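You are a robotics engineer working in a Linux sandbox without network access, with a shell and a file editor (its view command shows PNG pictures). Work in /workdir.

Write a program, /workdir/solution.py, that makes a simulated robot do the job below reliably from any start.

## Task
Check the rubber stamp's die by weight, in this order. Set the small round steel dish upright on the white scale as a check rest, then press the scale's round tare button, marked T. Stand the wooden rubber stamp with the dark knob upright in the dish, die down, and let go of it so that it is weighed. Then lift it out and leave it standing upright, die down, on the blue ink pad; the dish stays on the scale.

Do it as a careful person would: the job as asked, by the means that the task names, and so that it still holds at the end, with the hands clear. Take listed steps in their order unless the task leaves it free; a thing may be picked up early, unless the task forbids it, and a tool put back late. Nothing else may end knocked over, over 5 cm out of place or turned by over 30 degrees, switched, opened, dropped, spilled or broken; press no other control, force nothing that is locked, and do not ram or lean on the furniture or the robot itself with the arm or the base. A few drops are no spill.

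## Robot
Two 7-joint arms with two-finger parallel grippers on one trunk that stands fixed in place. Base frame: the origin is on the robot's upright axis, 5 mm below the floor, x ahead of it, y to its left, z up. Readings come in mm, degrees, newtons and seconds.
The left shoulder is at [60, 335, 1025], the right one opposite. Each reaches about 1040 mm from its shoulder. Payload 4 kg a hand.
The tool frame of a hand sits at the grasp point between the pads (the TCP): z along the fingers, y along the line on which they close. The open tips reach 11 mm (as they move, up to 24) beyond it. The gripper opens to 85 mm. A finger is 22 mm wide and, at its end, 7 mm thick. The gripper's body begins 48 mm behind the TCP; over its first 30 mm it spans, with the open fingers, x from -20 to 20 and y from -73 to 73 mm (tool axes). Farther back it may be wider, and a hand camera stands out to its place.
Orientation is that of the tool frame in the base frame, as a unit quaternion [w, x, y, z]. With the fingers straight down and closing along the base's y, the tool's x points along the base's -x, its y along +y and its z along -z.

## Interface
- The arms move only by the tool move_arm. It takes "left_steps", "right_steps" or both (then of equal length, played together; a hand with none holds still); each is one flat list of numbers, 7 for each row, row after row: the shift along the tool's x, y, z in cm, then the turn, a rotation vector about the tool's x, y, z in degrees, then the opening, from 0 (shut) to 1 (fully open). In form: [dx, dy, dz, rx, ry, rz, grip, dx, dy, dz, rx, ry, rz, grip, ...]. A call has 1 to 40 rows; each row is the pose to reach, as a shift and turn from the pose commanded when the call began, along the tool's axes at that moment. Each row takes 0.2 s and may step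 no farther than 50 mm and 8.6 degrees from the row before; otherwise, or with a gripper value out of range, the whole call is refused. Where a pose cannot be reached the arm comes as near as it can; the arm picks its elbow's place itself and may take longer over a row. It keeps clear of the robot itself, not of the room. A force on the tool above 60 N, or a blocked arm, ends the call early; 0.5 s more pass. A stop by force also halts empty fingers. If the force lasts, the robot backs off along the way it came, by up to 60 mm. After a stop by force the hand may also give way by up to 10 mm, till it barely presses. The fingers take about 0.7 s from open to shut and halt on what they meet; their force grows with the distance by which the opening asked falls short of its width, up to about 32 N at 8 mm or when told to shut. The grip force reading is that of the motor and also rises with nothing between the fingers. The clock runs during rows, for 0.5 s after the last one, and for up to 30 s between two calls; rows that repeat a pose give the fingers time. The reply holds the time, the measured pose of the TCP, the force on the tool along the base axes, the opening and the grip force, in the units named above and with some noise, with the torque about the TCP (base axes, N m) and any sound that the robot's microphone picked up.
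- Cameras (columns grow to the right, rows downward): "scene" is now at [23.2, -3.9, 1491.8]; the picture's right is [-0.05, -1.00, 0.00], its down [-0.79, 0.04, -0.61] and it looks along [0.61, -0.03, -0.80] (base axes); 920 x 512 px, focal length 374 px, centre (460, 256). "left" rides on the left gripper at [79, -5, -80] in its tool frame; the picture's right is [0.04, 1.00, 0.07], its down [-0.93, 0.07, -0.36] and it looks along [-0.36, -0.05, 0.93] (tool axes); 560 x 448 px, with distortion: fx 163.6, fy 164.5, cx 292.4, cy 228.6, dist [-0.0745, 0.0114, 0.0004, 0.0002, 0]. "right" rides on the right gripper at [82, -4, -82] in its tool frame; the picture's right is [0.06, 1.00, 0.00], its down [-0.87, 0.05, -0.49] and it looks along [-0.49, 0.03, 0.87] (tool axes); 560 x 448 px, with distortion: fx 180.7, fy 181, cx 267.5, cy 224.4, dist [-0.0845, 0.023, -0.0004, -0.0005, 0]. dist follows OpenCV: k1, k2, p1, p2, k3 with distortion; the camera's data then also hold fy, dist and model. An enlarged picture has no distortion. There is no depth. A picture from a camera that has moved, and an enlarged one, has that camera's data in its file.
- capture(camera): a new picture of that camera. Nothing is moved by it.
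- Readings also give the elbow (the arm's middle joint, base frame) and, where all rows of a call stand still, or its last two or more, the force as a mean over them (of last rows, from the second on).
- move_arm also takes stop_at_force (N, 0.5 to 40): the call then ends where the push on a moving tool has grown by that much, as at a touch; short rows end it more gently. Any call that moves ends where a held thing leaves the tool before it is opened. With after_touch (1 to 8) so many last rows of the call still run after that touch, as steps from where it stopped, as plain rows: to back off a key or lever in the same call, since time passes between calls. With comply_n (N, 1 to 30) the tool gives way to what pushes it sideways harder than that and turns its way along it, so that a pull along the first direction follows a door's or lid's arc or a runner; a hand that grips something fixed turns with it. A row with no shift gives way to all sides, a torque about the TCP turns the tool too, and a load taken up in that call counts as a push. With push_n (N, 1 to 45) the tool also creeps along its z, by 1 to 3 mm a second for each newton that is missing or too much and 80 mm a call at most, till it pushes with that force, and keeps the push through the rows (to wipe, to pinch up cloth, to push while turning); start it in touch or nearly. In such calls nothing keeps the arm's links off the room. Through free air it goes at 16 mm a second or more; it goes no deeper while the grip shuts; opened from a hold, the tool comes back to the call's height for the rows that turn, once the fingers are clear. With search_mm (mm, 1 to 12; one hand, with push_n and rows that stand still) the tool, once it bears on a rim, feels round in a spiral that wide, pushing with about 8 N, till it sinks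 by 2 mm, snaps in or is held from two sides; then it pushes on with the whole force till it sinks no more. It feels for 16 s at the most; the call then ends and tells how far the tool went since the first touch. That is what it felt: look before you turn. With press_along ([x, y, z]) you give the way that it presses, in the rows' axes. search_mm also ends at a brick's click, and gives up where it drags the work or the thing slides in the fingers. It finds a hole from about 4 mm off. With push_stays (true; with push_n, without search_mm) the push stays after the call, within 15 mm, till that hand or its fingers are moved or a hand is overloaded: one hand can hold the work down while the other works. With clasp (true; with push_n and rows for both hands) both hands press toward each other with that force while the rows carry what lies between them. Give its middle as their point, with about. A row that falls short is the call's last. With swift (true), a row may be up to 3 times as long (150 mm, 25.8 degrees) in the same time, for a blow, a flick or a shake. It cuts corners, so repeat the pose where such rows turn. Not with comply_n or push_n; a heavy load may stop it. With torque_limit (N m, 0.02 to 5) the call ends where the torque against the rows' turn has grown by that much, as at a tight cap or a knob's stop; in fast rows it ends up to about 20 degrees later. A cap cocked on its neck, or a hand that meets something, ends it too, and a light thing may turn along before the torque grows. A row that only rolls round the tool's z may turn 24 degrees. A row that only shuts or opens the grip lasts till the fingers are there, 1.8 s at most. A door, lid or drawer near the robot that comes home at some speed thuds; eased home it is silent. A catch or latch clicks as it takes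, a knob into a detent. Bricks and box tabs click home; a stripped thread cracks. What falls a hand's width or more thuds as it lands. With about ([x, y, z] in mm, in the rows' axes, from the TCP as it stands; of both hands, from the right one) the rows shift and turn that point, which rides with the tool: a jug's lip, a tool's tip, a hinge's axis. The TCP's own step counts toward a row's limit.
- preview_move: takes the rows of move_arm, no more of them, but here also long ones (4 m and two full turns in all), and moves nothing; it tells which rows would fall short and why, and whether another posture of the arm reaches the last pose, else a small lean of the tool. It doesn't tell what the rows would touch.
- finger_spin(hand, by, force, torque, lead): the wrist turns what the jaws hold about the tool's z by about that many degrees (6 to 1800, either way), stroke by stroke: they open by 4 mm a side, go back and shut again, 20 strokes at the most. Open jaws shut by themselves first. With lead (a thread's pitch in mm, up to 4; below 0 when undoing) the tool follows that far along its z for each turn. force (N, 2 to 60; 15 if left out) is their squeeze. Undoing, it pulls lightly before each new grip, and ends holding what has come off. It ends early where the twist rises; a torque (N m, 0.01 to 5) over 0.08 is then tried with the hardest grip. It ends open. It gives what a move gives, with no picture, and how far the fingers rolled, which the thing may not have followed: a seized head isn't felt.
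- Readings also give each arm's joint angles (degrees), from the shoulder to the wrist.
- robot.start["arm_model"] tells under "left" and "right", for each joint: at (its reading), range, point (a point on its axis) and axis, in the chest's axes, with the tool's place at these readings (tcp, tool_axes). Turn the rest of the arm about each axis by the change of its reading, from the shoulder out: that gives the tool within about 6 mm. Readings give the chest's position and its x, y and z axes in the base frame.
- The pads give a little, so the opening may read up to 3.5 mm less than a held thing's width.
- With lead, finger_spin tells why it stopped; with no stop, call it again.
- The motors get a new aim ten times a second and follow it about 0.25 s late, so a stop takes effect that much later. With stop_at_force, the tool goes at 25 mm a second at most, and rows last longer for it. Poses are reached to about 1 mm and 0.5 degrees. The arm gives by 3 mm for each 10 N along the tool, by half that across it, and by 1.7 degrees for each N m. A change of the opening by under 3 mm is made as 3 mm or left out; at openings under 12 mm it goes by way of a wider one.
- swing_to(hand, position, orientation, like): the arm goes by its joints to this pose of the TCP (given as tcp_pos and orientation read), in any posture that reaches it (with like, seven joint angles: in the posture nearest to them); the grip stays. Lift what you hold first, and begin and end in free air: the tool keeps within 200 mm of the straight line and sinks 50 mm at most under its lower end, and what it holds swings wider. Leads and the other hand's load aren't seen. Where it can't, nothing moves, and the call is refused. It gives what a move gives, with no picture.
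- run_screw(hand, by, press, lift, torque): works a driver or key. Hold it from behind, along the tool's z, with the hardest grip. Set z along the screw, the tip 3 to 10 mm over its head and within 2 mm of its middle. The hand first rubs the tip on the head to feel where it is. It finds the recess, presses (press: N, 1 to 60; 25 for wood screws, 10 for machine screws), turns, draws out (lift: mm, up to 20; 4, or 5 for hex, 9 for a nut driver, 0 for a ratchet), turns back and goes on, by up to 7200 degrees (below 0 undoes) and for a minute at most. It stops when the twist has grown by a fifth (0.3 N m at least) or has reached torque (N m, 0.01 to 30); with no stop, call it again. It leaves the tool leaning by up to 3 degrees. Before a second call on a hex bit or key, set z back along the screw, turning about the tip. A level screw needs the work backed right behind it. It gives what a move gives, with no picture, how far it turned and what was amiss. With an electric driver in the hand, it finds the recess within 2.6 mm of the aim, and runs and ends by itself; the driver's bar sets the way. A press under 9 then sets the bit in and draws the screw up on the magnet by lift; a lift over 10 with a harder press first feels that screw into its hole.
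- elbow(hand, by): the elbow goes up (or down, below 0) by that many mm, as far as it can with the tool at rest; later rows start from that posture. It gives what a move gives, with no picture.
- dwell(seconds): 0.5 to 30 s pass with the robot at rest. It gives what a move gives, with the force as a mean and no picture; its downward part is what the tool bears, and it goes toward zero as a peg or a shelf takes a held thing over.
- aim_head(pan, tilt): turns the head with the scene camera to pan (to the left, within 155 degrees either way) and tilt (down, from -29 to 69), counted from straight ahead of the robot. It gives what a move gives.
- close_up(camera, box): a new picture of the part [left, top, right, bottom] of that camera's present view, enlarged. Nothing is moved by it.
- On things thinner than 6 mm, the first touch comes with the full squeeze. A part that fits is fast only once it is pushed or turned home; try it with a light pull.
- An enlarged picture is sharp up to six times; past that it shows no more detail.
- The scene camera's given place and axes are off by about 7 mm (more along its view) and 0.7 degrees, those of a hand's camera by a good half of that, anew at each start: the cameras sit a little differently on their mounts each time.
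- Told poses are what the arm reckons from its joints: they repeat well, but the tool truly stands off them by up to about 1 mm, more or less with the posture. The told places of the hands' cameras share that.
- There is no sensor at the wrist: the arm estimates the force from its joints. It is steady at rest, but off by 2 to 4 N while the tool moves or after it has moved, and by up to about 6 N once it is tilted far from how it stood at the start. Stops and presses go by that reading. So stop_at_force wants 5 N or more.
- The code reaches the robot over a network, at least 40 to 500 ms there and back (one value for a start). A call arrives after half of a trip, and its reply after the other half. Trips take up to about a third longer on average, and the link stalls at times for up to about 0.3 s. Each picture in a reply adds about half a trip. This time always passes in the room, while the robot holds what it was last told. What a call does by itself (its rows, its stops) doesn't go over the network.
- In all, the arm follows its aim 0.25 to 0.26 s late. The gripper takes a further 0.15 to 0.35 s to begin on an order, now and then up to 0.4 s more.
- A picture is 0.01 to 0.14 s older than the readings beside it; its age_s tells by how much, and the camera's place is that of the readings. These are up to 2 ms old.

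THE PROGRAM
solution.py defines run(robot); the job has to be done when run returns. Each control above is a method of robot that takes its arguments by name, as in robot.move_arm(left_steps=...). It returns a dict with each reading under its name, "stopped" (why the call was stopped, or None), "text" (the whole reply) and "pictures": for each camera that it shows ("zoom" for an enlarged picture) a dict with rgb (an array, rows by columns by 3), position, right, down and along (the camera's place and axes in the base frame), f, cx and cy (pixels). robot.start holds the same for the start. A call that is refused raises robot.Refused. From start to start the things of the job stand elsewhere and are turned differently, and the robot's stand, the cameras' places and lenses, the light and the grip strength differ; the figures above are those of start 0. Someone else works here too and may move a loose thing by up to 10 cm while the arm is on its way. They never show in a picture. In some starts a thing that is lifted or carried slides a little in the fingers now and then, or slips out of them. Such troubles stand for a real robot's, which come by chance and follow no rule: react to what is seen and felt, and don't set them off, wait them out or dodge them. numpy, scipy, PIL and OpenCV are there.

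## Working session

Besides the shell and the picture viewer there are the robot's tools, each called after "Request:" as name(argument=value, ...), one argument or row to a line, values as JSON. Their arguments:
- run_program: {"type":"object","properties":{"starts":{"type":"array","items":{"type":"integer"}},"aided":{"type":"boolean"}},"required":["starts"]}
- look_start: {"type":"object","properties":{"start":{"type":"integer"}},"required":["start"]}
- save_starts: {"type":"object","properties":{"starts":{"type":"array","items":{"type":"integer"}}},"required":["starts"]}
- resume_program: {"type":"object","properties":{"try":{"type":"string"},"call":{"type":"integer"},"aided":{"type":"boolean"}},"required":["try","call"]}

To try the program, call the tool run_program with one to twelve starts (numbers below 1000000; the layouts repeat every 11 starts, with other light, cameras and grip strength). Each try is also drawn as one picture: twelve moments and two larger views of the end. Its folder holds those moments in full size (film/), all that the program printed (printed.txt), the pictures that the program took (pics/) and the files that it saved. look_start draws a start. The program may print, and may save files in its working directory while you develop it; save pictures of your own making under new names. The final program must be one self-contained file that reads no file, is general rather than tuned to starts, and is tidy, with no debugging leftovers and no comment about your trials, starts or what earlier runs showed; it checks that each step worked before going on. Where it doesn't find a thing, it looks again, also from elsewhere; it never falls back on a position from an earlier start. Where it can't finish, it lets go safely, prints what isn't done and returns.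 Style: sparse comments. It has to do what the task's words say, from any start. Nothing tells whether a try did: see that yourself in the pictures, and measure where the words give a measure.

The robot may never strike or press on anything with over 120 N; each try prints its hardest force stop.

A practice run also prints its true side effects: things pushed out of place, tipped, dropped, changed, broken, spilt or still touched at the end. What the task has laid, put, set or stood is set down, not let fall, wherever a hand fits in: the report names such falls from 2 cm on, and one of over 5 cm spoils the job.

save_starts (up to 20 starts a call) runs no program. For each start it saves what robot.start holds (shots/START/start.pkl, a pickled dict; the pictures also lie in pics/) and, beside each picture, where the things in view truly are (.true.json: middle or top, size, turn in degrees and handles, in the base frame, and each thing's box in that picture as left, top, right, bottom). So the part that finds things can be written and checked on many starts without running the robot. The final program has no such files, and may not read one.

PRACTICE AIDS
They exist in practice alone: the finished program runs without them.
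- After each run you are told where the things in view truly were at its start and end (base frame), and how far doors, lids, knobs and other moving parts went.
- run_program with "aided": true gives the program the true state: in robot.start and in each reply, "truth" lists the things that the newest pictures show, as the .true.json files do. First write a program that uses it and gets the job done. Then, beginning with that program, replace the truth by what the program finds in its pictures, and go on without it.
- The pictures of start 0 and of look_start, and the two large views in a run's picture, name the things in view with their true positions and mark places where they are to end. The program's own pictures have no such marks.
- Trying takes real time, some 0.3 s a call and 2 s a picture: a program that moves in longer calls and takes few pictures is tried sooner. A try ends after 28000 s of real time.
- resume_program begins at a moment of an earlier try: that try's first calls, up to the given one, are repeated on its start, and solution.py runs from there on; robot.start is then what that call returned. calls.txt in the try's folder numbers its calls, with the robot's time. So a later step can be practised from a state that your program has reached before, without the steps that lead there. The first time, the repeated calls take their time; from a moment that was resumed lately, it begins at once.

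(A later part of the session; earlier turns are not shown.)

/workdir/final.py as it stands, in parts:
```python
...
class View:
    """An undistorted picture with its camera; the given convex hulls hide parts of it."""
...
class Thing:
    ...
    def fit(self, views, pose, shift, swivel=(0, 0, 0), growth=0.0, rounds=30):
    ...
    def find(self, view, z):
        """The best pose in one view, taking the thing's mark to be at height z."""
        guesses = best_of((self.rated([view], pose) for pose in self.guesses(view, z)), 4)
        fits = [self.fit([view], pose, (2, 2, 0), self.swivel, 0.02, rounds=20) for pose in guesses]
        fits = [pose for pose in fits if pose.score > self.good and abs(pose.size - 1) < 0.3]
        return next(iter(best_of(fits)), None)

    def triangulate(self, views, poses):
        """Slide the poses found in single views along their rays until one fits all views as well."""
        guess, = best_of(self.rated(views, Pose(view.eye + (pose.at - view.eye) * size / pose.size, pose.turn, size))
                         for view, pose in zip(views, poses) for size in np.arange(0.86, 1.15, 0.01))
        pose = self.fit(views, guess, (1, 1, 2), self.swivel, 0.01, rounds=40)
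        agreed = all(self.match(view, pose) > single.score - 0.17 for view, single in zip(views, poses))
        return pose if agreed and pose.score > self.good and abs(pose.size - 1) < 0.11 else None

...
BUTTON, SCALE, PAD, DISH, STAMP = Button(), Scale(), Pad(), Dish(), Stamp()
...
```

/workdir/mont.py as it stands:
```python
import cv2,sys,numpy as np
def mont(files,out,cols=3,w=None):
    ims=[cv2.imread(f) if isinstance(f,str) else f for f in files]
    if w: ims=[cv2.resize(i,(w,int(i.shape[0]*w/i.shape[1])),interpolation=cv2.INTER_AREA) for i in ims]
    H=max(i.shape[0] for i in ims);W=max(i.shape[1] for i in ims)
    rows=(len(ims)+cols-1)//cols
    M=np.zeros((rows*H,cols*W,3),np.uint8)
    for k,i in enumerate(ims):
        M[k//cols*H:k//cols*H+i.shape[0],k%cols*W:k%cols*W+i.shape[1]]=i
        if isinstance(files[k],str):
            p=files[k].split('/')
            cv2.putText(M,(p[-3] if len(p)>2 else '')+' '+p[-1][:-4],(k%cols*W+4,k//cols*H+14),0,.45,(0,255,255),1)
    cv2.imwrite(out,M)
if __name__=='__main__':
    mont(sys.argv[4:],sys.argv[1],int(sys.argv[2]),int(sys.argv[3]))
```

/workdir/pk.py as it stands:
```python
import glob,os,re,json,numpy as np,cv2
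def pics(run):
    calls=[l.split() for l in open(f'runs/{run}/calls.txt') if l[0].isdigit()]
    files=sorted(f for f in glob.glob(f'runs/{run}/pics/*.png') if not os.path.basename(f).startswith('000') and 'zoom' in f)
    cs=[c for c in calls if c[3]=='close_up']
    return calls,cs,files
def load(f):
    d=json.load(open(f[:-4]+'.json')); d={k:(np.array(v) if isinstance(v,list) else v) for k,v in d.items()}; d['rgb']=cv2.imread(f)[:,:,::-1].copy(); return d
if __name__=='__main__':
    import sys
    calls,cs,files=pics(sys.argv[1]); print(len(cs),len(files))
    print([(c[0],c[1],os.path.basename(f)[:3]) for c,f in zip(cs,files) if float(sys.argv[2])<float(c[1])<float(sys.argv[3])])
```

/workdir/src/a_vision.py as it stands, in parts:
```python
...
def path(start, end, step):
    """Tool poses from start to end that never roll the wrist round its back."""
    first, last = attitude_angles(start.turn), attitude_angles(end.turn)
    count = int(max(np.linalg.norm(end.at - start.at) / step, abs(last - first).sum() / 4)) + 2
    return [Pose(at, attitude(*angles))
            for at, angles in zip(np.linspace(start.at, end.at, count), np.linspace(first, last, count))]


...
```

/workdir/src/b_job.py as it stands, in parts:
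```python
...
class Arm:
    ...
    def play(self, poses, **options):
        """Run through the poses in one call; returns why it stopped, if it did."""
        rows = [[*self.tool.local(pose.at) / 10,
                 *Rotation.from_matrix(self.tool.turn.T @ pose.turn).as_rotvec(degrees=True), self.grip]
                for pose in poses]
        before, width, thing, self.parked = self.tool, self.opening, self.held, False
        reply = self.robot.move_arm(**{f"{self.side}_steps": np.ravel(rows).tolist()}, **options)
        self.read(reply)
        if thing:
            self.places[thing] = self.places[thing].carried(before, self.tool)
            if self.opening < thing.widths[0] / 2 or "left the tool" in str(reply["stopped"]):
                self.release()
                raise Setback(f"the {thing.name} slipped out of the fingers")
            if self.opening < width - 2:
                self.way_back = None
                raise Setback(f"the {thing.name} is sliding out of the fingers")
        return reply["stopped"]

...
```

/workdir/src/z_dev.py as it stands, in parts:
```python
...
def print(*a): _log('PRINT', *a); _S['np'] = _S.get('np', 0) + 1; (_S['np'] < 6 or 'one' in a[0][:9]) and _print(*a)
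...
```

View /workdir/v/a.png

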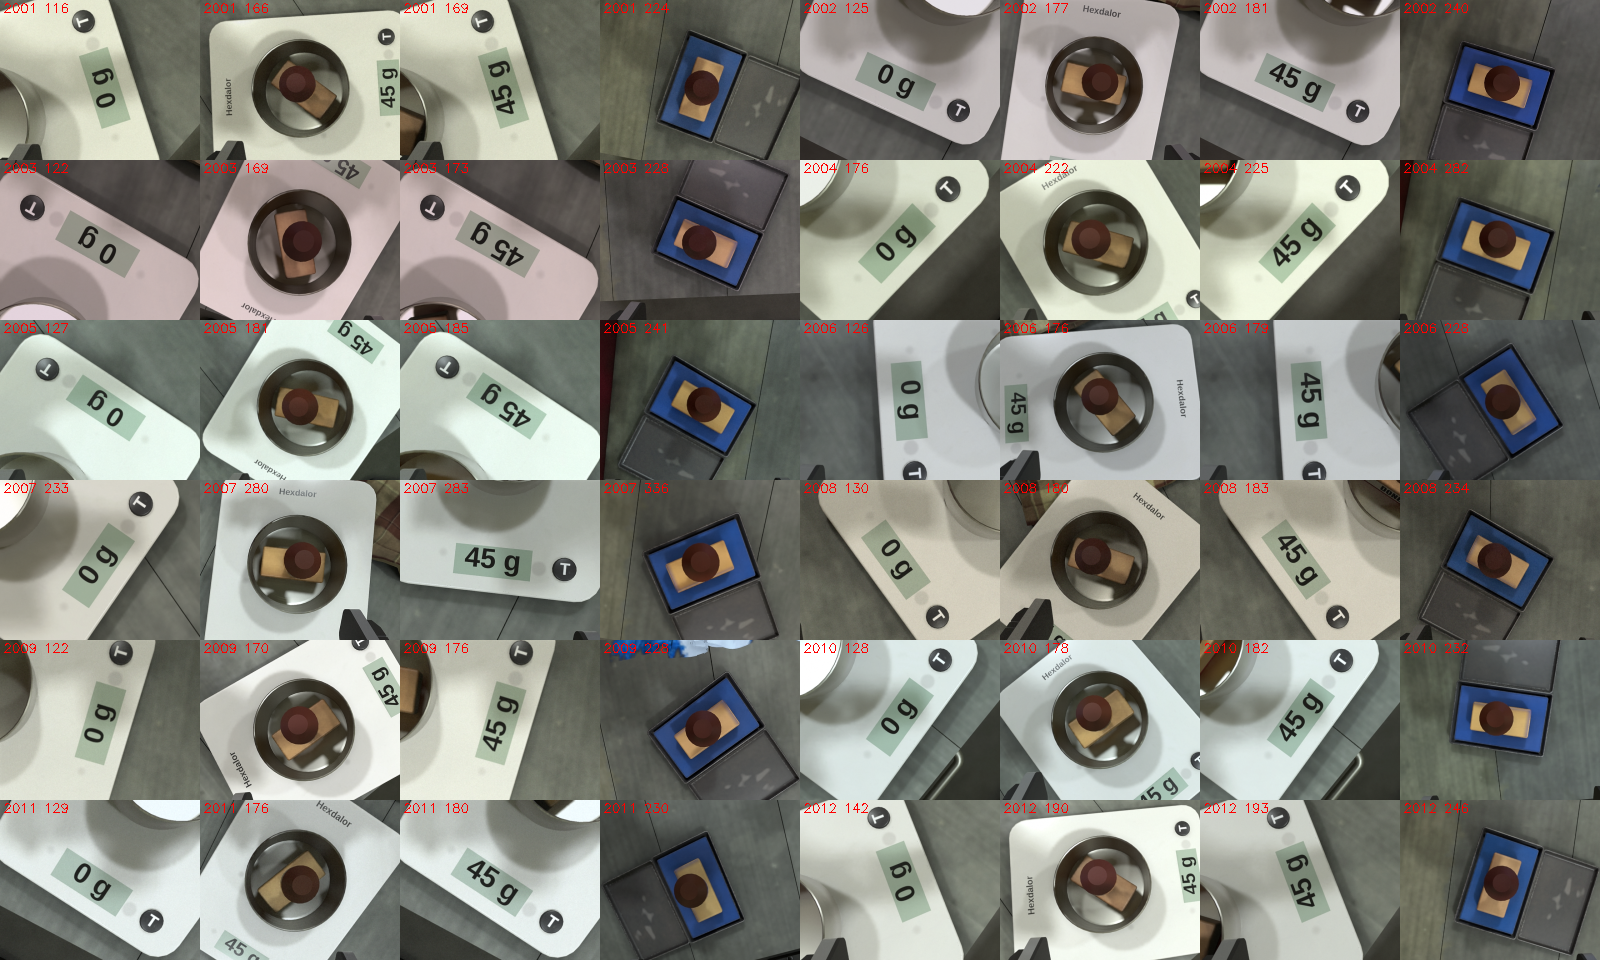

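Request:
run_program(
  starts=[31001,31002,31003,31004,31005,31006,31007,31008,31009,31010,31011,31012],
)

```text
start 31001: the program ran to its end; ended at 428 s after 220 calls; force stops 0; side effects: none; picture: runs/018_start31001/film.png
truly, at the start (base frame, mm): steel thinner dish middle [805.0, -356.0, 778.0], turned -37.0 degrees; kitchen scale middle [655.0, -26.0, 767.0], turned 27.0 degrees; kitchen scale tare button middle [742.0, -78.0, 777.0], slid to -0.0 (shut 0.0, open 2.0); rubber stamp middle [608.0, 406.0, 797.0], turned -137.0 degrees; ink pad top [674.0, 569.0, 772.0], turned 76.0 degrees; cardboard disc middle [776.0, -712.0, 760.0], turned 81.0 degrees; paddle tin middle [728.0, -901.0, 813.0], turned -83.0 degrees
truly, at the end (base frame, mm): steel thinner dish middle [651.0, -19.0, 796.0], turned -4.0 degrees; kitchen scale middle [655.0, -26.0, 767.0], turned 27.0 degrees; kitchen scale tare button middle [742.0, -78.0, 777.0], slid to -0.0 (shut 0.0, open 2.0); rubber stamp middle [672.0, 568.0, 811.0], turned -104.0 degrees; ink pad top [674.0, 569.0, 772.0], turned 76.0 degrees
truly, parts that move: kitchen scale tare button slides from 0 (shut) to 2 (open) mm: -0 at the start, -0 to -0 on the way, -0 at the end; left bench drawer slides from 0 (shut) to 320 (open) mm: 0 at the start, 0 to 0 on the way, 0 at the end
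Done.

start 31002: the program ran to its end; ended at 355 s after 207 calls; force stops 0; side effects: none; picture: runs/018_start31002/film.png
truly, at the start (base frame, mm): steel thinner dish middle [821.0, -362.0, 777.0], turned 0.0 degrees; kitchen scale middle [708.0, -26.0, 766.0], turned 159.0 degrees; kitchen scale tare button middle [688.0, 74.0, 776.0], slid to -0.0 (shut 0.0, open 2.0); rubber stamp middle [641.0, 209.0, 796.0], turned 25.0 degrees; ink pad top [602.0, 269.0, 771.0], turned 21.0 degrees; ink pad middle [589.0, 303.0, 765.0], turned 21.0 degrees; wooden ink paddle middle [704.0, -935.0, 872.0], turned -83.0 degrees; paddle tin middle [675.0, -939.0, 812.0], turned -83.0 degrees
truly, at the end (base frame, mm): steel thinner dish middle [704.0, -35.0, 795.0], turned 13.0 degrees; kitchen scale middle [708.0, -26.0, 766.0], turned 159.0 degrees; kitchen scale tare button middle [688.0, 74.0, 776.0], slid to -0.0 (shut 0.0, open 2.0); rubber stamp middle [602.0, 270.0, 810.0], turned 22.0 degrees; ink pad top [602.0, 269.0, 771.0], turned 21.0 degrees; ink pad middle [589.0, 303.0, 765.0], turned 21.0 degrees
truly, parts that move: kitchen scale tare button slides from 0 (shut) to 2 (open) mm: -0 at the start, -0 to 0.4 on the way, -0 at the end; left bench drawer slides from 0 (shut) to 320 (open) mm: 0 at the start, 0 to 0 on the way, 0 at the end
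Done.

start 31003: the program ran to its end; ended at 616 s after 363 calls; force stops 0; side effects: none; picture: runs/018_start31003/film.png
truly, at the start (base frame, mm): steel thinner dish middle [720.0, -408.0, 768.0], turned 27.0 degrees; kitchen scale middle [794.0, -10.0, 757.0], turned -66.0 degrees; kitchen scale tare button middle [738.0, -94.0, 767.0], slid to -0.0 (shut 0.0, open 2.0); rubber stamp middle [631.0, 233.0, 786.0], turned -122.0 degrees; ink pad top [651.0, 435.0, 761.0], turned 125.0 degrees; ink pad middle [622.0, 414.0, 756.0], turned 125.0 degrees
truly, at the end (base frame, mm): steel thinner dish middle [802.0, -7.0, 786.0], turned 92.0 degrees; kitchen scale middle [795.0, -10.0, 757.0], turned -66.0 degrees; kitchen scale tare button middle [738.0, -94.0, 767.0], slid to -0.0 (shut 0.0, open 2.0); rubber stamp middle [650.0, 436.0, 801.0], turned -54.0 degrees; ink pad top [651.0, 435.0, 762.0], turned 125.0 degrees; ink pad middle [622.0, 414.0, 756.0], turned 125.0 degrees
truly, parts that move: kitchen scale tare button slides from 0 (shut) to 2 (open) mm: -0 at the start, -0 to 0.9 on the way, -0 at the end; left bench drawer slides from 0 (shut) to 320 (open) mm: 0 at the start, 0 to 0 on the way, 0 at the end
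Setback: the dish is no longer where it was
Setback: the dish has left its place on the scale
Done.

start 31004: the program ran to its end; ended at 411 s after 229 calls; force stops 0; side effects: none; picture: runs/018_start31004/film.png
truly, at the start (base frame, mm): steel thinner dish middle [760.0, -346.0, 766.0], turned 7.0 degrees; kitchen scale middle [776.0, 24.0, 756.0], turned -154.0 degrees; kitchen scale tare button middle [689.0, 77.0, 765.0], slid to -0.0 (shut 0.0, open 2.0); rubber stamp middle [749.0, 305.0, 785.0], turned -132.0 degrees; ink pad top [668.0, 354.0, 760.0], turned 65.0 degrees; ink pad middle [635.0, 369.0, 754.0], turned 65.0 degrees; left bench drawer middle [718.0, 155.0, 592.0], slid to 0.0 (shut 0.0, open 320.0)
truly, at the end (base frame, mm): steel thinner dish middle [780.0, 14.0, 785.0], turned 52.0 degrees; kitchen scale middle [776.0, 24.0, 756.0], turned -154.0 degrees; kitchen scale tare button middle [689.0, 77.0, 765.0], slid to -0.0 (shut 0.0, open 2.0); rubber stamp middle [667.0, 352.0, 799.0], turned -115.0 degrees; ink pad top [668.0, 354.0, 760.0], turned 65.0 degrees; ink pad middle [635.0, 369.0, 754.0], turned 65.0 degrees
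truly, parts that move: kitchen scale tare button slides from 0 (shut) to 2 (open) mm: -0 at the start, -0 to 1.1 on the way, -0 at the end; left bench drawer slides from 0 (shut) to 320 (open) mm: 0 at the start, 0 to 0 on the way, 0 at the end
Setback: the dish is no longer where it was
Done.

start 31005: the program ran to its end; ended at 360 s after 230 calls; force stops 0; side effects: none; picture: runs/018_start31005/film.png
truly, at the start (base frame, mm): steel thinner dish middle [703.0, -302.0, 761.0], turned -20.0 degrees; kitchen scale middle [671.0, -62.0, 750.0], turned -6.0 degrees; kitchen scale tare button middle [716.0, -154.0, 760.0], slid to -0.0 (shut 0.0, open 2.0); rubber stamp middle [661.0, 163.0, 780.0], turned 78.0 degrees; ink pad top [741.0, 371.0, 755.0], turned 120.0 degrees; ink pad middle [710.0, 353.0, 749.0], turned 120.0 degrees
truly, at the end (base frame, mm): steel thinner dish middle [673.0, -55.0, 779.0], turned 16.0 degrees; kitchen scale middle [671.0, -62.0, 750.0], turned -6.0 degrees; kitchen scale tare button middle [716.0, -154.0, 760.0], slid to -0.0 (shut 0.0, open 2.0); rubber stamp middle [742.0, 371.0, 794.0], turned 121.0 degrees; ink pad top [741.0, 371.0, 755.0], turned 120.0 degrees
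truly, parts that move: kitchen scale tare button slides from 0 (shut) to 2 (open) mm: -0 at the start, -0 to 1.6 on the way, -0 at the end; left bench drawer slides from 0 (shut) to 320 (open) mm: 0 at the start, 0 to 0 on the way, 0 at the end
Setback: the dish is no longer where it was
Done.

start 31006: the program ran to its end; ended at 320 s after 212 calls; force stops 0; side effects: none; picture: runs/018_start31006/film.png
truly, at the start (base frame, mm): steel thinner dish middle [628.0, -378.0, 779.0], turned 77.0 degrees; kitchen scale middle [665.0, -16.0, 768.0], turned -85.0 degrees; kitchen scale tare button middle [584.0, -78.0, 778.0], slid to -0.0 (shut 0.0, open 2.0); rubber stamp middle [733.0, 264.0, 798.0], turned 120.0 degrees; ink pad top [615.0, 398.0, 773.0], turned -103.0 degrees; ink pad middle [650.0, 390.0, 767.0], turned -103.0 degrees
truly, at the end (base frame, mm): steel thinner dish middle [674.0, -18.0, 797.0], turned 109.0 degrees; kitchen scale middle [665.0, -16.0, 768.0], turned -85.0 degrees; kitchen scale tare button middle [584.0, -78.0, 778.0], slid to -0.0 (shut 0.0, open 2.0); rubber stamp middle [615.0, 398.0, 812.0], turned 77.0 degrees; ink pad top [615.0, 398.0, 773.0], turned -103.0 degrees; ink pad middle [650.0, 390.0, 767.0], turned -103.0 degrees
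truly, parts that move: kitchen scale tare button slides from 0 (shut) to 2 (open) mm: -0 at the start, -0 to 1.8 on the way, -0 at the end; left bench drawer slides from 0 (shut) to 320 (open) mm: 0 at the start, 0 to 0 on the way, 0 at the end
Done.

start 31007: the program ran to its end; ended at 471 s after 277 calls; force stops 0; side effects: none; picture: runs/018_start31007/film.png
truly, at the start (base frame, mm): steel thinner dish middle [696.0, -451.0, 778.0], turned 139.0 degrees; kitchen scale middle [654.0, -106.0, 767.0], turned -93.0 degrees; kitchen scale tare button middle [565.0, -156.0, 777.0], slid to -0.0 (shut 0.0, open 2.0); rubber stamp middle [677.0, 78.0, 797.0], turned 136.0 degrees; ink pad top [611.0, 255.0, 772.0], turned 9.0 degrees; ink pad middle [605.0, 291.0, 766.0], turned 9.0 degrees; checked cloth middle [845.0, -147.0, 761.0], its own corners [[803.0, -17.0, 761.0], [800.0, -285.0, 760.0], [775.0, -259.0, 762.0], [825.0, -3.0, 762.0]], 50% lying open; left bench drawer middle [687.0, 80.0, 604.0], slid to 0.0 (shut 0.0, open 320.0); rubber band middle [762.0, -628.0, 760.0]
truly, at the end (base frame, mm): steel thinner dish middle [663.0, -106.0, 796.0], turned 160.0 degrees; kitchen scale middle [654.0, -106.0, 767.0], turned -93.0 degrees; kitchen scale tare button middle [565.0, -156.0, 777.0], slid to -0.0 (shut 0.0, open 2.0); rubber stamp middle [609.0, 256.0, 811.0], turned -170.0 degrees; ink pad top [611.0, 255.0, 772.0], turned 9.0 degrees; ink pad middle [605.0, 291.0, 766.0], turned 9.0 degrees
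truly, parts that move: kitchen scale tare button slides from 0 (shut) to 2 (open) mm: -0 at the start, -0 to -0 on the way, -0 at the end; left bench drawer slides from 0 (shut) to 320 (open) mm: 0 at the start, 0 to 0 on the way, 0 at the end
Setback: the dish has left its place on the scale
Done.

start 31008: the program ran to its end; ended at 315 s after 207 calls; force stops 0; side effects: none; picture: runs/018_start31008/film.png
truly, at the start (base frame, mm): steel thinner dish middle [697.0, -225.0, 776.0], turned -170.0 degrees; kitchen scale middle [681.0, -25.0, 765.0], turned -25.0 degrees; kitchen scale tare button middle [695.0, -126.0, 775.0], slid to -0.0 (shut 0.0, open 2.0); rubber stamp middle [727.0, 234.0, 795.0], turned -112.0 degrees; ink pad top [614.0, 465.0, 770.0], turned 176.0 degrees; ink pad middle [611.0, 430.0, 764.0], turned 176.0 degrees
truly, at the end (base frame, mm): steel thinner dish middle [686.0, -20.0, 794.0], turned -147.0 degrees; kitchen scale middle [681.0, -25.0, 765.0], turned -25.0 degrees; kitchen scale tare button middle [695.0, -126.0, 775.0], slid to -0.0 (shut 0.0, open 2.0); rubber stamp middle [612.0, 465.0, 809.0], turned 177.0 degrees; ink pad top [614.0, 466.0, 770.0], turned 176.0 degrees; ink pad middle [611.0, 430.0, 764.0], turned 176.0 degrees
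truly, parts that move: kitchen scale tare button slides from 0 (shut) to 2 (open) mm: -0 at the start, -0 to 2 on the way, -0 at the end; left bench drawer slides from 0 (shut) to 320 (open) mm: 0 at the start, 0 to 0 on the way, 0 at the end
Done.

start 31009: the program ran to its end; ended at 1226 s after 606 calls; force stops 0; side effects: ink pad was pushed out of place; picture: runs/018_start31009/film.png
truly, at the start (base frame, mm): steel thinner dish middle [647.0, -511.0, 775.0], turned -57.0 degrees; kitchen scale middle [661.0, -125.0, 764.0], turned -90.0 degrees; kitchen scale tare button middle [575.0, -180.0, 774.0], slid to -0.0 (shut 0.0, open 2.0); rubber stamp middle [574.0, 107.0, 794.0], turned 100.0 degrees; ink pad top [676.0, 427.0, 769.0], turned 87.0 degrees; checked cloth middle [823.0, -191.0, 758.0], its own corners [[790.0, -59.0, 758.0], [769.0, -326.0, 758.0], [745.0, -297.0, 759.0], [813.0, -46.0, 759.0]], 50% lying open; rubber band middle [707.0, -665.0, 757.0]; rubber band middle [722.0, -692.0, 756.0]
truly, at the end (base frame, mm): steel thinner dish middle [668.0, -152.0, 793.0], turned -19.0 degrees; kitchen scale middle [660.0, -151.0, 764.0], turned -94.0 degrees; kitchen scale tare button middle [571.0, -201.0, 774.0], slid to -0.0 (shut 0.0, open 2.0); rubber stamp middle [653.0, 514.0, 808.0], turned 87.0 degrees; ink pad top [650.0, 517.0, 769.0], turned 90.0 degrees
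truly, parts that move: kitchen scale tare button slides from 0 (shut) to 2 (open) mm: -0 at the start, -0 to 1.7 on the way, -0 at the end; left bench drawer slides from 0 (shut) to 320 (open) mm: 0 at the start, 0 to 0 on the way, 0 at the end; press lamp switch turns from -12 (shut) to 12 (open) degrees: -12 at the start, -12 to -12 on the way, -12 at the end
Setback: the dish is no longer where it was
Setback: the ink pad is no longer where it was
Setback: the left arm falls short
Setback: the left arm falls short
Setback: the dish slipped out of the fingers
Setback: the dish is no longer where it was
Setback: the dish slipped out of the fingers
Done.

start 31010: the program ran to its end; ended at 361 s after 212 calls; force stops 0; side effects: none; picture: runs/018_start31010/film.png
truly, at the start (base frame, mm): steel thinner dish middle [742.0, -510.0, 777.0], turned -11.0 degrees; kitchen scale middle [638.0, -187.0, 766.0], turned 76.0 degrees; rubber stamp middle [686.0, -25.0, 796.0], turned 15.0 degrees; ink pad top [635.0, 206.0, 771.0], turned -123.0 degrees; ink pad middle [665.0, 186.0, 765.0], turned -123.0 degrees; cardboard disc middle [582.0, -894.0, 758.0], turned -109.0 degrees; wooden ink paddle middle [508.0, -1065.0, 872.0], turned -97.0 degrees; paddle tin middle [479.0, -1061.0, 812.0], turned -97.0 degrees; rubber band middle [652.0, -837.0, 759.0]
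truly, at the end (base frame, mm): steel thinner dish middle [630.0, -188.0, 795.0], turned 23.0 degrees; kitchen scale middle [638.0, -187.0, 766.0], turned 76.0 degrees; rubber stamp middle [634.0, 206.0, 810.0], turned 58.0 degrees; ink pad top [636.0, 207.0, 771.0], turned -123.0 degrees; ink pad middle [666.0, 187.0, 765.0], turned -123.0 degrees
truly, parts that move: kitchen scale tare button slides from 0 (shut) to 2 (open) mm: -0 at the start, -0 to 2 on the way, -0 at the end; left bench drawer slides from 0 (shut) to 320 (open) mm: 0 at the start, 0 to 0 on the way, 0 at the end
Done.

start 31011: the program ran to its end; ended at 417 s after 215 calls; force stops 0; side effects: none; picture: runs/018_start31011/film.png
truly, at the start (base frame, mm): steel thinner dish middle [789.0, -289.0, 762.0], turned 119.0 degrees; kitchen scale middle [692.0, -49.0, 750.0], turned -90.0 degrees; kitchen scale tare button middle [605.0, -103.0, 761.0], slid to -0.0 (shut 0.0, open 2.0); rubber stamp middle [676.0, 266.0, 780.0], turned 46.0 degrees; ink pad top [749.0, 600.0, 755.0], turned 84.0 degrees
truly, at the end (base frame, mm): steel thinner dish middle [700.0, -49.0, 780.0], turned 137.0 degrees; kitchen scale middle [692.0, -49.0, 750.0], turned -90.0 degrees; kitchen scale tare button middle [605.0, -103.0, 761.0], slid to -0.0 (shut 0.0, open 2.0); rubber stamp middle [749.0, 601.0, 795.0], turned 84.0 degrees; ink pad top [749.0, 600.0, 756.0], turned 84.0 degrees
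truly, parts that move: kitchen scale tare button slides from 0 (shut) to 2 (open) mm: -0 at the start, -0 to 2 on the way, -0 at the end; left bench drawer slides from 0 (shut) to 320 (open) mm: 0 at the start, 0 to 0 on the way, 0 at the end
Done.

start 31012: the program ran to its end; ended at 380 s after 245 calls; force stops 0; side effects: none; picture: runs/018_start31012/film.png
truly, at the start (base frame, mm): steel thinner dish middle [805.0, -356.0, 778.0], turned -37.0 degrees; kitchen scale middle [655.0, -26.0, 767.0], turned 27.0 degrees; kitchen scale tare button middle [742.0, -78.0, 777.0], slid to -0.0 (shut 0.0, open 2.0); rubber stamp middle [608.0, 406.0, 797.0], turned -137.0 degrees; ink pad top [674.0, 568.0, 772.0], turned 76.0 degrees
truly, at the end (base frame, mm): steel thinner dish middle [652.0, -20.0, 796.0], turned 0.0 degrees; kitchen scale middle [655.0, -26.0, 767.0], turned 27.0 degrees; kitchen scale tare button middle [742.0, -78.0, 777.0], slid to -0.0 (shut 0.0, open 2.0); rubber stamp middle [675.0, 568.0, 811.0], turned -105.0 degrees; ink pad top [674.0, 568.0, 772.0], turned 76.0 degrees
truly, parts that move: kitchen scale tare button slides from 0 (shut) to 2 (open) mm: -0 at the start, -0 to 1.1 on the way, -0 at the end; left bench drawer slides from 0 (shut) to 320 (open) mm: 0 at the start, 0 to 0 on the way, 0 at the end
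Setback: the stamp slipped out of the fingers
Done.
```

View /workdir/runs/018_start31009/film.png

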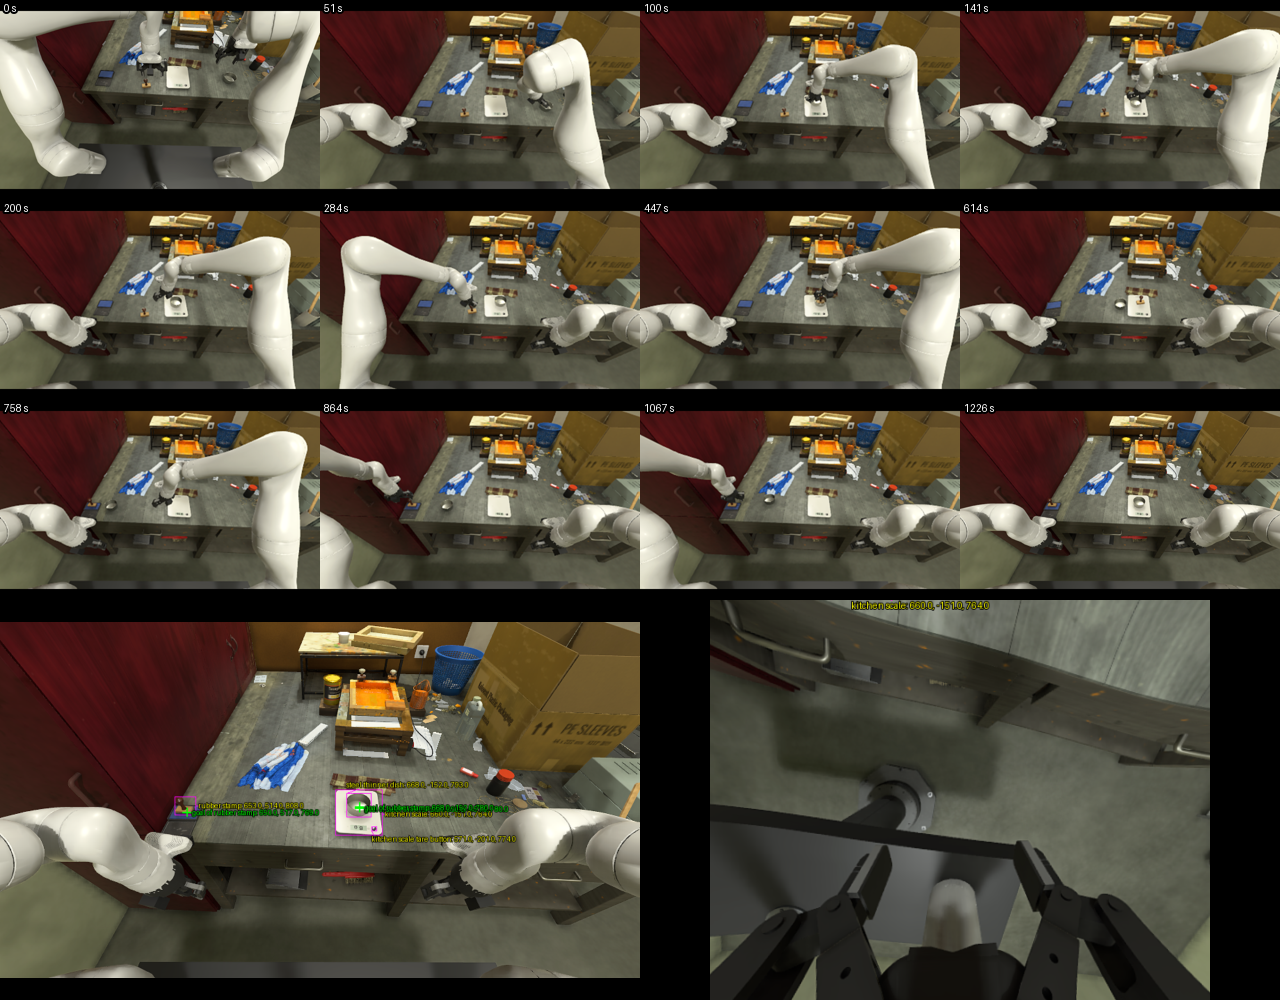

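```bash
cd /workdir && cat > cl.py <<'EOF'
import sys
from pk import *
calls,cs,files=pics(sys.argv[1]); F={c[0]:os.path.basename(f)[:3] for c,f in zip(cs,files)}; print(len(cs),len(files))
o=[];last=0
for c in calls:
    t=float(c[1])
    if float(sys.argv[2])<t<float(sys.argv[3]):
        o.append(f'[{c[0]}@{t:.0f}:p{F.get(c[0])}]' if c[3]=='close_up' else ('m' if c[3]=='move_arm' else c[3].upper()))
print(' '.join(o).replace('m m','mm').replace('m m','mm'))
EOF
python cl.py 018_start31009 220 760
```

```text
229 229
SWING_TO m [112@231:p139] [113@233:p140] [114@235:p141] m [116@239:p143] [117@240:p144] mmm [121@251:p149] mmmmmmmmmmmm [134@273:p164] mmmmmmmmmmmmmmm [150@301:p182] [151@303:p183] m [153@307:p185] [154@309:p186] SWING_TO m [157@322:p190] [158@323:p191] m [160@326:p193] [161@327:p194] m [163@330:p196] [164@332:p197] m [166@335:p200] [167@337:p201] m [169@340:p203] m [171@343:p205] [172@345:p206] m [174@348:p208] [175@350:p209] SWING_TO m [178@359:p213] [179@361:p214] m [181@364:p216] [182@366:p217] mmm [186@379:p222] mmmmmmmmmmmmm [200@404:p237] [201@405:p238] mmmmmm SWING_TO m [210@432:p248] [211@434:p249] m [213@437:p251] [214@439:p252] DWELL m [217@450:p256] SWING_TO mm [221@459:p260] [222@460:p261] m [224@462:p263] [225@463:p264] SWING_TO m [228@471:p267] [229@473:p269] m [231@476:p271] [232@479:p272] SWING_TO mmm [237@498:p278] mmmmmmmmmmmmmmmmmmmmmm [260@538:p302] mmmmmmmmmmmmmmmmmmmmmmmm [285@586:p329] [286@587:p330] m [288@590:p332] [289@591:p333] SWING_TO m [292@599:p336] [293@601:p337] m [295@604:p339] [296@606:p340] SWING_TO mmm [301@624:p346] mmmmmmmmmmmmmmmmmmmmmmmmmmmmmmmmm [335@683:p382] m [337@686:p384] [338@687:p385] m [340@689:p387] [341@690:p388] m [343@693:p390] [344@693:p391] m [346@696:p393] [347@698:p394] m [349@702:p396] [350@703:p397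] mmm [354@713:p401] mmmmm [360@724:p408] [361@725:p409] mmmmmmm [369@739:p417] [370@741:p418] m [372@745:p420] [373@747:p421] SWING_TO m [376@759:p425]
```

```bash
cd /workdir && P=runs/018_start31009/pics; python mont.py v/a.png 5 310 $(for n in 182 209 238 249 252 256 264 269 272 278 302 329 332 336 339; do echo $P/${n}_zoom.png; done); cat $P/278_zoom.json $P/302_zoom.json | tr -d ' \n'; ls runs/018_start31009/film
```

```text
{"position":[707.8,-167.7,1001.4],"right":[-0.0437,-0.9975,-0.0548],"down":[-0.9918,0.0499,-0.1178],"along":[0.1203,0.0493,-0.9915],"f":527.4,"cx":255.7,"cy":71.1,"age_s":0.052}{"position":[704.6,416.3,959.4],"right":[-0.2194,-0.9746,-0.0452],"down":[-0.9678,0.2233,-0.1163],"along":[0.1234,0.0183,-0.9922],"f":434.5,"cx":263.3,"cy":96.2,"age_s":0.046}00_0s.png
01_51s.png
02_100s.png
03_141s.png
04_200s.png
05_284s.png
06_447s.png
07_614s.png
08_758s.png
09_864s.png
10_1067s.png
11_1226s.png
```

View /workdir/v/a.png

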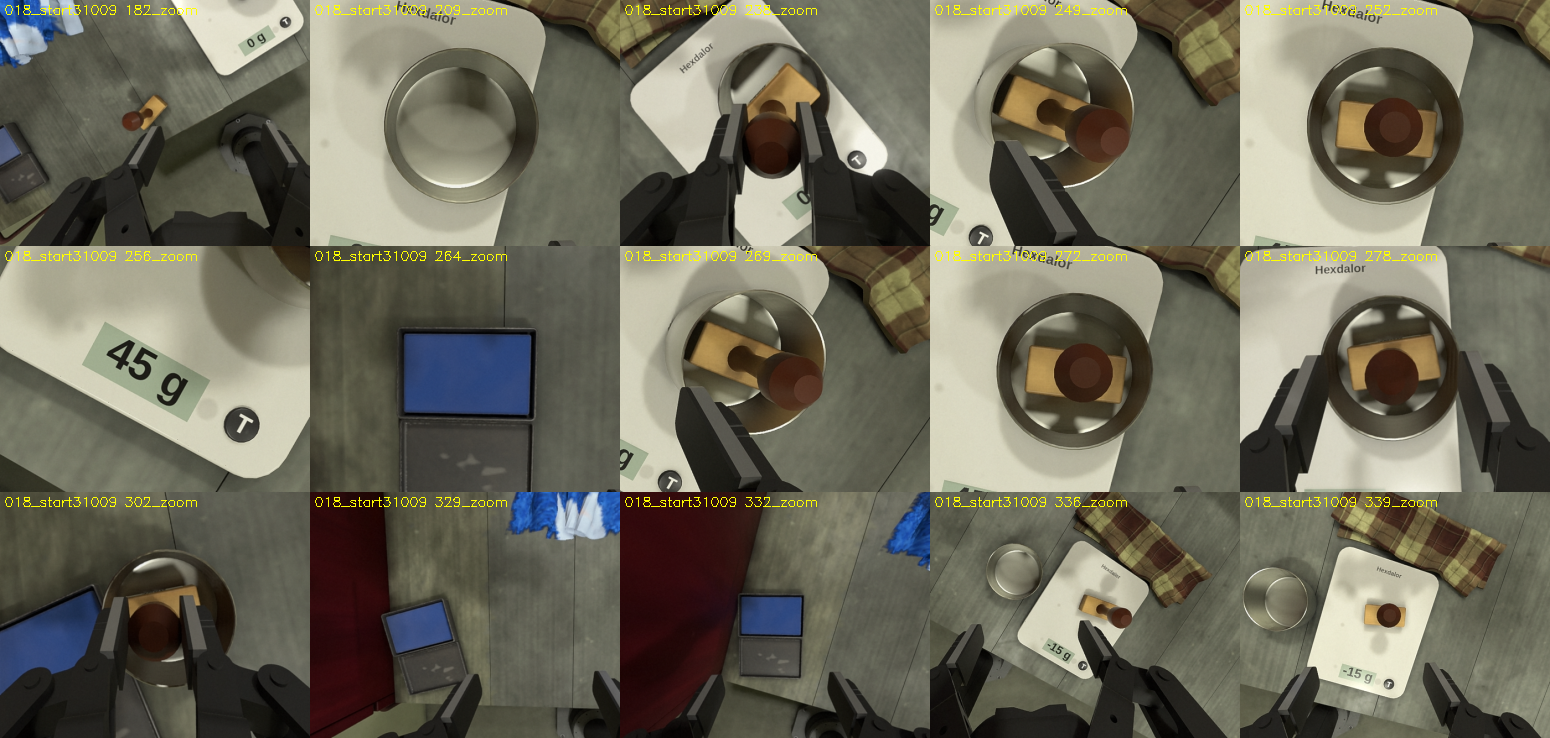

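```bash
cd /workdir && P=runs/018_start31009/pics; python mont.py v/a.png 3 560 $(for n in 278 302 382; do echo $P/${n}_zoom.png; done); cat > t21.py <<'EOF'
from pk import *
from final import *
np.set_printoptions(precision=1,suppress=True)
P='runs/018_start31009/pics/%03d_zoom.png'
def meas(thing,pairs,bench=755):
    S=[]
    for a,b in pairs:
        p=thing.find(View(load(P%a)),bench+thing.height+8); v=View(load(P%b)); q=thing.fit([v],p,(1,1,0),thing.swivel,.01); S.append((v,q))
    p=thing.triangulate(*zip(*S)); print(thing.name,p and (p.at,round(p.tilt,1),round(p.yaw),round(p.size,3),round(p.score,2)))
    return S,p
meas(DISH,[(196,197),(200,201)]);meas(DISH,[(205,206),(208,209)]);meas(DISH,[(267,269),(271,272)]);meas(STAMP,[(267,269),(271,272)]);meas(SCALE,[(190,191),(193,194)])
for n in (278,302,346,382): d=load(P%n); print(n,d['position'],d['f'])
p=DISH.find(View(load(P%302)),795); print(p and (p.at,p.tilt,p.size,p.score))
EOF
python t21.py
```

```text
dish (array([ 677. , -158.7,  772.8]), np.float64(0.3), 0, np.float64(1.002), np.float64(0.76))
dish (array([ 677. , -158.7,  773.4]), np.float64(0.4), 0, np.float64(0.998), np.float64(0.72))
dish (array([ 677. , -158.7,  773.3]), np.float64(1.0), 0, np.float64(0.998), np.float64(0.68))
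stamp (array([ 676.1, -160.2,  780.4]), np.float64(1.2), 97, np.float64(0.963), np.float64(0.73))
scale (array([ 657.2, -121.6,  770.6]), np.float64(0.0), -90, np.float64(0.999), np.float64(0.73))
278 [ 707.8 -167.7 1001.4] 527.4
302 [704.6 416.3 959.4] 434.5
346 [ 707.2 -174.5  997.1] 523.5
382 [ 651.1  401.9 1006.5] 274.4
None
```

View /workdir/v/a.png

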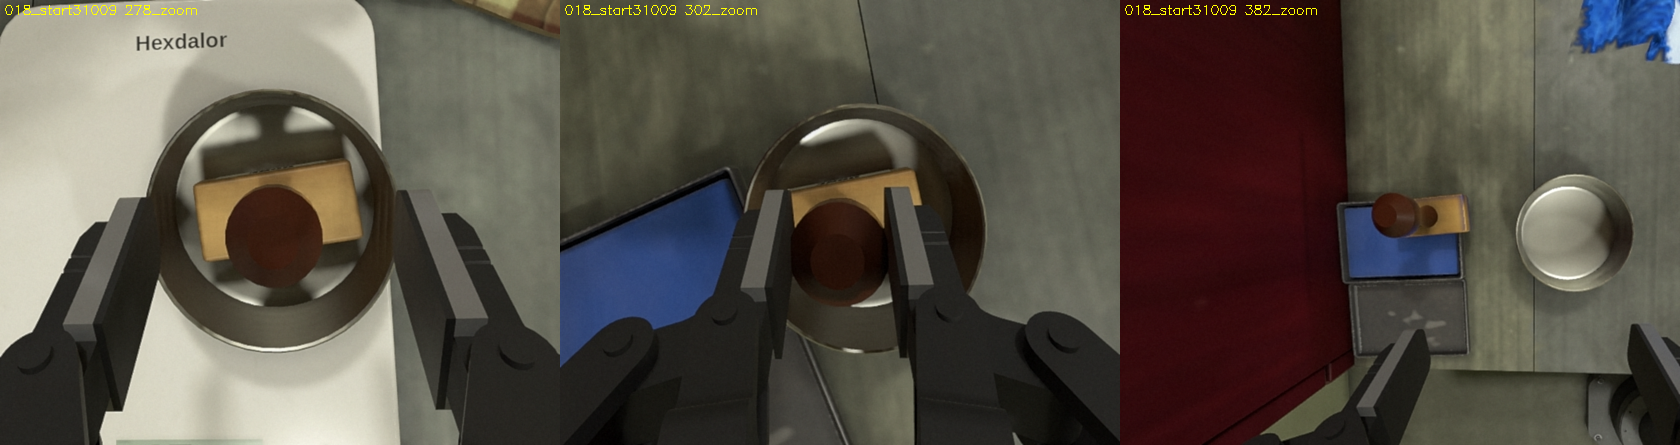

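```bash
cd /workdir && sed -n '237,246p' runs/018_start31009/calls.txt | tr '\n' ';'; cat > probe.py <<'EOF'
def run(robot):
    r = robot.start
    print({k: v for k, v in r.items() if k.startswith('left') or k in ('time', 'stopped')})
    for c in ('left', 'scene'):
        r = robot.capture(camera=c)
    for t in r['truth']:
        if t['name'] in ('rubber stamp', 'steel thinner dish'): print(t['name'], t['centre'], t['yaw'], t['tilt'])
EOF
cp probe.py solution.py
```

```text
237 497.9 s close_up;238 502.0 s move_arm;239 504.4 s move_arm;240 506.0 s move_arm;241 507.7 s move_arm;242 509.0 s move_arm;243 510.7 s move_arm;244 512.3 s move_arm;245 513.9 s move_arm;246 515.7 s move_arm;
```

Request:
resume_program(
  try="018_start31009",
  call=242,
  aided=true,
)

```text
start 31009: the program ran to its end; ended at 511 s after 2 calls; force stops 0; side effects: stamp is still touched; picture: runs/019_start31009/film.png
truly, at the start (base frame, mm): steel thinner dish middle [647.0, -511.0, 775.0], turned -57.0 degrees; kitchen scale middle [661.0, -125.0, 764.0], turned -90.0 degrees; kitchen scale tare button middle [575.0, -180.0, 774.0], slid to -0.0 (shut 0.0, open 2.0); rubber stamp middle [574.0, 107.0, 794.0], turned 100.0 degrees; ink pad top [676.0, 427.0, 769.0], turned 87.0 degrees; checked cloth middle [823.0, -191.0, 758.0], its own corners [[790.0, -59.0, 758.0], [769.0, -326.0, 758.0], [745.0, -297.0, 759.0], [813.0, -46.0, 759.0]], 50% lying open; rubber band middle [707.0, -665.0, 757.0]; rubber band middle [722.0, -692.0, 756.0]
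truly, at the end (base frame, mm): steel thinner dish middle [680.0, -163.0, 793.0], turned -13.0 degrees; kitchen scale middle [661.0, -125.0, 764.0], turned -90.0 degrees; kitchen scale tare button middle [575.0, -180.0, 774.0], slid to -0.0 (shut 0.0, open 2.0); rubber stamp middle [681.0, -164.0, 849.0], turned 99.0 degrees; ink pad top [676.0, 427.0, 769.0], turned 87.0 degrees; checked cloth middle [823.0, -191.0, 758.0], its own corners [[790.0, -59.0, 758.0], [769.0, -326.0, 758.0], [745.0, -297.0, 759.0], [813.0, -46.0, 759.0]], 50% lying open; left bench drawer middle [681.0, 47.0, 601.0], slid to 0.0 (shut 0.0, open 320.0); plastic sleeve middle [1045.0, -234.0, 756.0], its own corners [[1057.0, -347.0, 756.0], [1077.0, -126.0, 756.0], [1033.0, -122.0, 756.0], [1013.0, -343.0, 756.0]], 100% lying open; plastic sleeve middle [1047.0, -233.0, 756.0], its own corners [[1058.0, -345.0, 756.0], [1080.0, -124.0, 758.0], [1036.0, -120.0, 756.0], [1014.0, -341.0, 756.0]], 100% lying open; plastic sleeve middle [1049.0, -231.0, 756.0], its own corners [[1059.0, -344.0, 756.0], [1083.0, -123.0, 758.0], [1039.0, -118.0, 756.0], [1016.0, -339.0, 756.0]], 100% lying open; plastic sleeve middle [1078.0, -262.0, 903.0], its own corners [[1060.0, -150.0, 903.0], [1051.0, -372.0, 903.0], [1095.0, -374.0, 903.0], [1104.0, -152.0, 903.0]], 100% lying open; plastic sleeve middle [1078.0, -263.0, 903.0], its own corners [[1060.0, -151.0, 903.0], [1052.0, -373.0, 903.0], [1096.0, -375.0, 903.0], [1104.0, -153.0, 903.0]], 100% lying open; plastic sleeve middle [1078.0, -264.0, 903.0], its own corners [[1062.0, -152.0, 903.0], [1051.0, -374.0, 903.0], [1095.0, -376.0, 903.0], [1106.0, -154.0, 903.0]], 100% lying open
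truly, parts that move: kitchen scale tare button slides from 0 (shut) to 2 (open) mm: -0 at the start, -0 to 1.7 on the way, -0 at the end; left bench drawer slides from 0 (shut) to 320 (open) mm: 0 at the start, 0 to 0 on the way, 0 at the end; press lamp switch turns from -12 (shut) to 12 (open) degrees: -12 at the start, -12 to -12 on the way, -12 at the end
{'stopped': None, 'time': 509.0, 'left_tcp_pos': [678.2, -164.0, 893.5], 'left_orientation': [-0.002, 0.967, 0.003, 0.256], 'left_wrist_force': [1.4, 2.0, 0.0], 'left_wrist_torque': [-0.26, 0.27, -0.11], 'left_opening': 27.5, 'left_gripper_force': 33.9, 'left_joint angles': [43.0, 62.5, -12.8, 39.1, 37.7, 62.3, -60.4], 'left_elbow': [336.2, 80.1, 1220.0], "left joints allow a turn about the tool's z of": [240.0, -120.0]}
steel thinner dish [680.0, -163.0, 793.0] -13.0 0
rubber stamp [681.0, -164.0, 849.0] 99.0 3
```

Request:
resume_program(
  try="018_start31009",
  call=244,
  aided=true,
)

```text
start 31009: the program ran to its end; ended at 514 s after 2 calls; force stops 0; side effects: stamp is still touched; picture: runs/020_start31009/film.png
truly, at the start (base frame, mm): steel thinner dish middle [647.0, -511.0, 775.0], turned -57.0 degrees; kitchen scale middle [661.0, -125.0, 764.0], turned -90.0 degrees; kitchen scale tare button middle [575.0, -180.0, 774.0], slid to -0.0 (shut 0.0, open 2.0); rubber stamp middle [574.0, 107.0, 794.0], turned 100.0 degrees; ink pad top [676.0, 427.0, 769.0], turned 87.0 degrees; checked cloth middle [823.0, -191.0, 758.0], its own corners [[790.0, -59.0, 758.0], [769.0, -326.0, 758.0], [745.0, -297.0, 759.0], [813.0, -46.0, 759.0]], 50% lying open; rubber band middle [707.0, -665.0, 757.0]; rubber band middle [722.0, -692.0, 756.0]
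truly, at the end (base frame, mm): steel thinner dish middle [683.0, -112.0, 793.0], turned -9.0 degrees; kitchen scale middle [661.0, -125.0, 764.0], turned -90.0 degrees; kitchen scale tare button middle [575.0, -180.0, 774.0], slid to -0.0 (shut 0.0, open 2.0); rubber stamp middle [680.0, -105.0, 849.0], turned 98.0 degrees; ink pad top [676.0, 427.0, 769.0], turned 87.0 degrees; checked cloth middle [823.0, -191.0, 758.0], its own corners [[790.0, -59.0, 758.0], [769.0, -326.0, 758.0], [745.0, -297.0, 759.0], [813.0, -46.0, 759.0]], 50% lying open; left bench drawer middle [681.0, 47.0, 601.0], slid to 0.0 (shut 0.0, open 320.0); plastic sleeve middle [1045.0, -234.0, 756.0], its own corners [[1057.0, -347.0, 756.0], [1077.0, -126.0, 756.0], [1033.0, -122.0, 756.0], [1013.0, -343.0, 756.0]], 100% lying open; plastic sleeve middle [1047.0, -233.0, 756.0], its own corners [[1058.0, -345.0, 756.0], [1080.0, -124.0, 758.0], [1036.0, -120.0, 756.0], [1014.0, -341.0, 756.0]], 100% lying open; plastic sleeve middle [1049.0, -231.0, 756.0], its own corners [[1059.0, -344.0, 756.0], [1083.0, -123.0, 758.0], [1039.0, -118.0, 756.0], [1016.0, -339.0, 756.0]], 100% lying open; blue and white rag middle [948.0, 188.0, 763.0], its own corners [[803.0, 363.0, 756.0], [771.0, 133.0, 756.0], [1048.0, 51.0, 756.0], [1086.0, 221.0, 756.0]], 52% lying open; plastic sleeve middle [1077.0, -262.0, 903.0], its own corners [[1059.0, -150.0, 903.0], [1052.0, -372.0, 903.0], [1096.0, -374.0, 903.0], [1103.0, -152.0, 903.0]], 100% lying open; plastic sleeve middle [1078.0, -262.0, 903.0], its own corners [[1060.0, -150.0, 903.0], [1051.0, -372.0, 903.0], [1095.0, -374.0, 903.0], [1104.0, -152.0, 903.0]], 100% lying open; plastic sleeve middle [1078.0, -263.0, 903.0], its own corners [[1060.0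, -151.0, 903.0], [1052.0, -373.0, 903.0], [1096.0, -375.0, 903.0], [1104.0, -153.0, 903.0]], 100% lying open; plastic sleeve middle [1078.0, -264.0, 903.0], its own corners [[1062.0, -152.0, 903.0], [1051.0, -374.0, 903.0], [1095.0, -376.0, 903.0], [1106.0, -154.0, 903.0]], 100% lying open
truly, parts that move: kitchen scale tare button slides from 0 (shut) to 2 (open) mm: -0 at the start, -0 to -0 on the way, -0 at the end; left bench drawer slides from 0 (shut) to 320 (open) mm: 0 at the start, 0 to 0 on the way, 0 at the end
{'stopped': None, 'time': 512.3, 'left_tcp_pos': [676.9, -104.6, 894.9], 'left_orientation': [0.002, 0.967, -0.006, 0.256], 'left_wrist_force': [0.3, -1.8, 3.2], 'left_wrist_torque': [-0.08, 0.16, 0.11], 'left_opening': 27.5, 'left_gripper_force': 33.9, 'left_joint angles': [37.1, 54.8, -14.3, 56.2, 40.2, 53.2, -62.6], 'left_elbow': [337.2, 128.1, 1269.0], "left joints allow a turn about the tool's z of": [250.0, -160.0]}
steel thinner dish [683.0, -112.0, 793.0] -9.0 0
rubber stamp [680.0, -104.0, 849.0] 98.0 3
```

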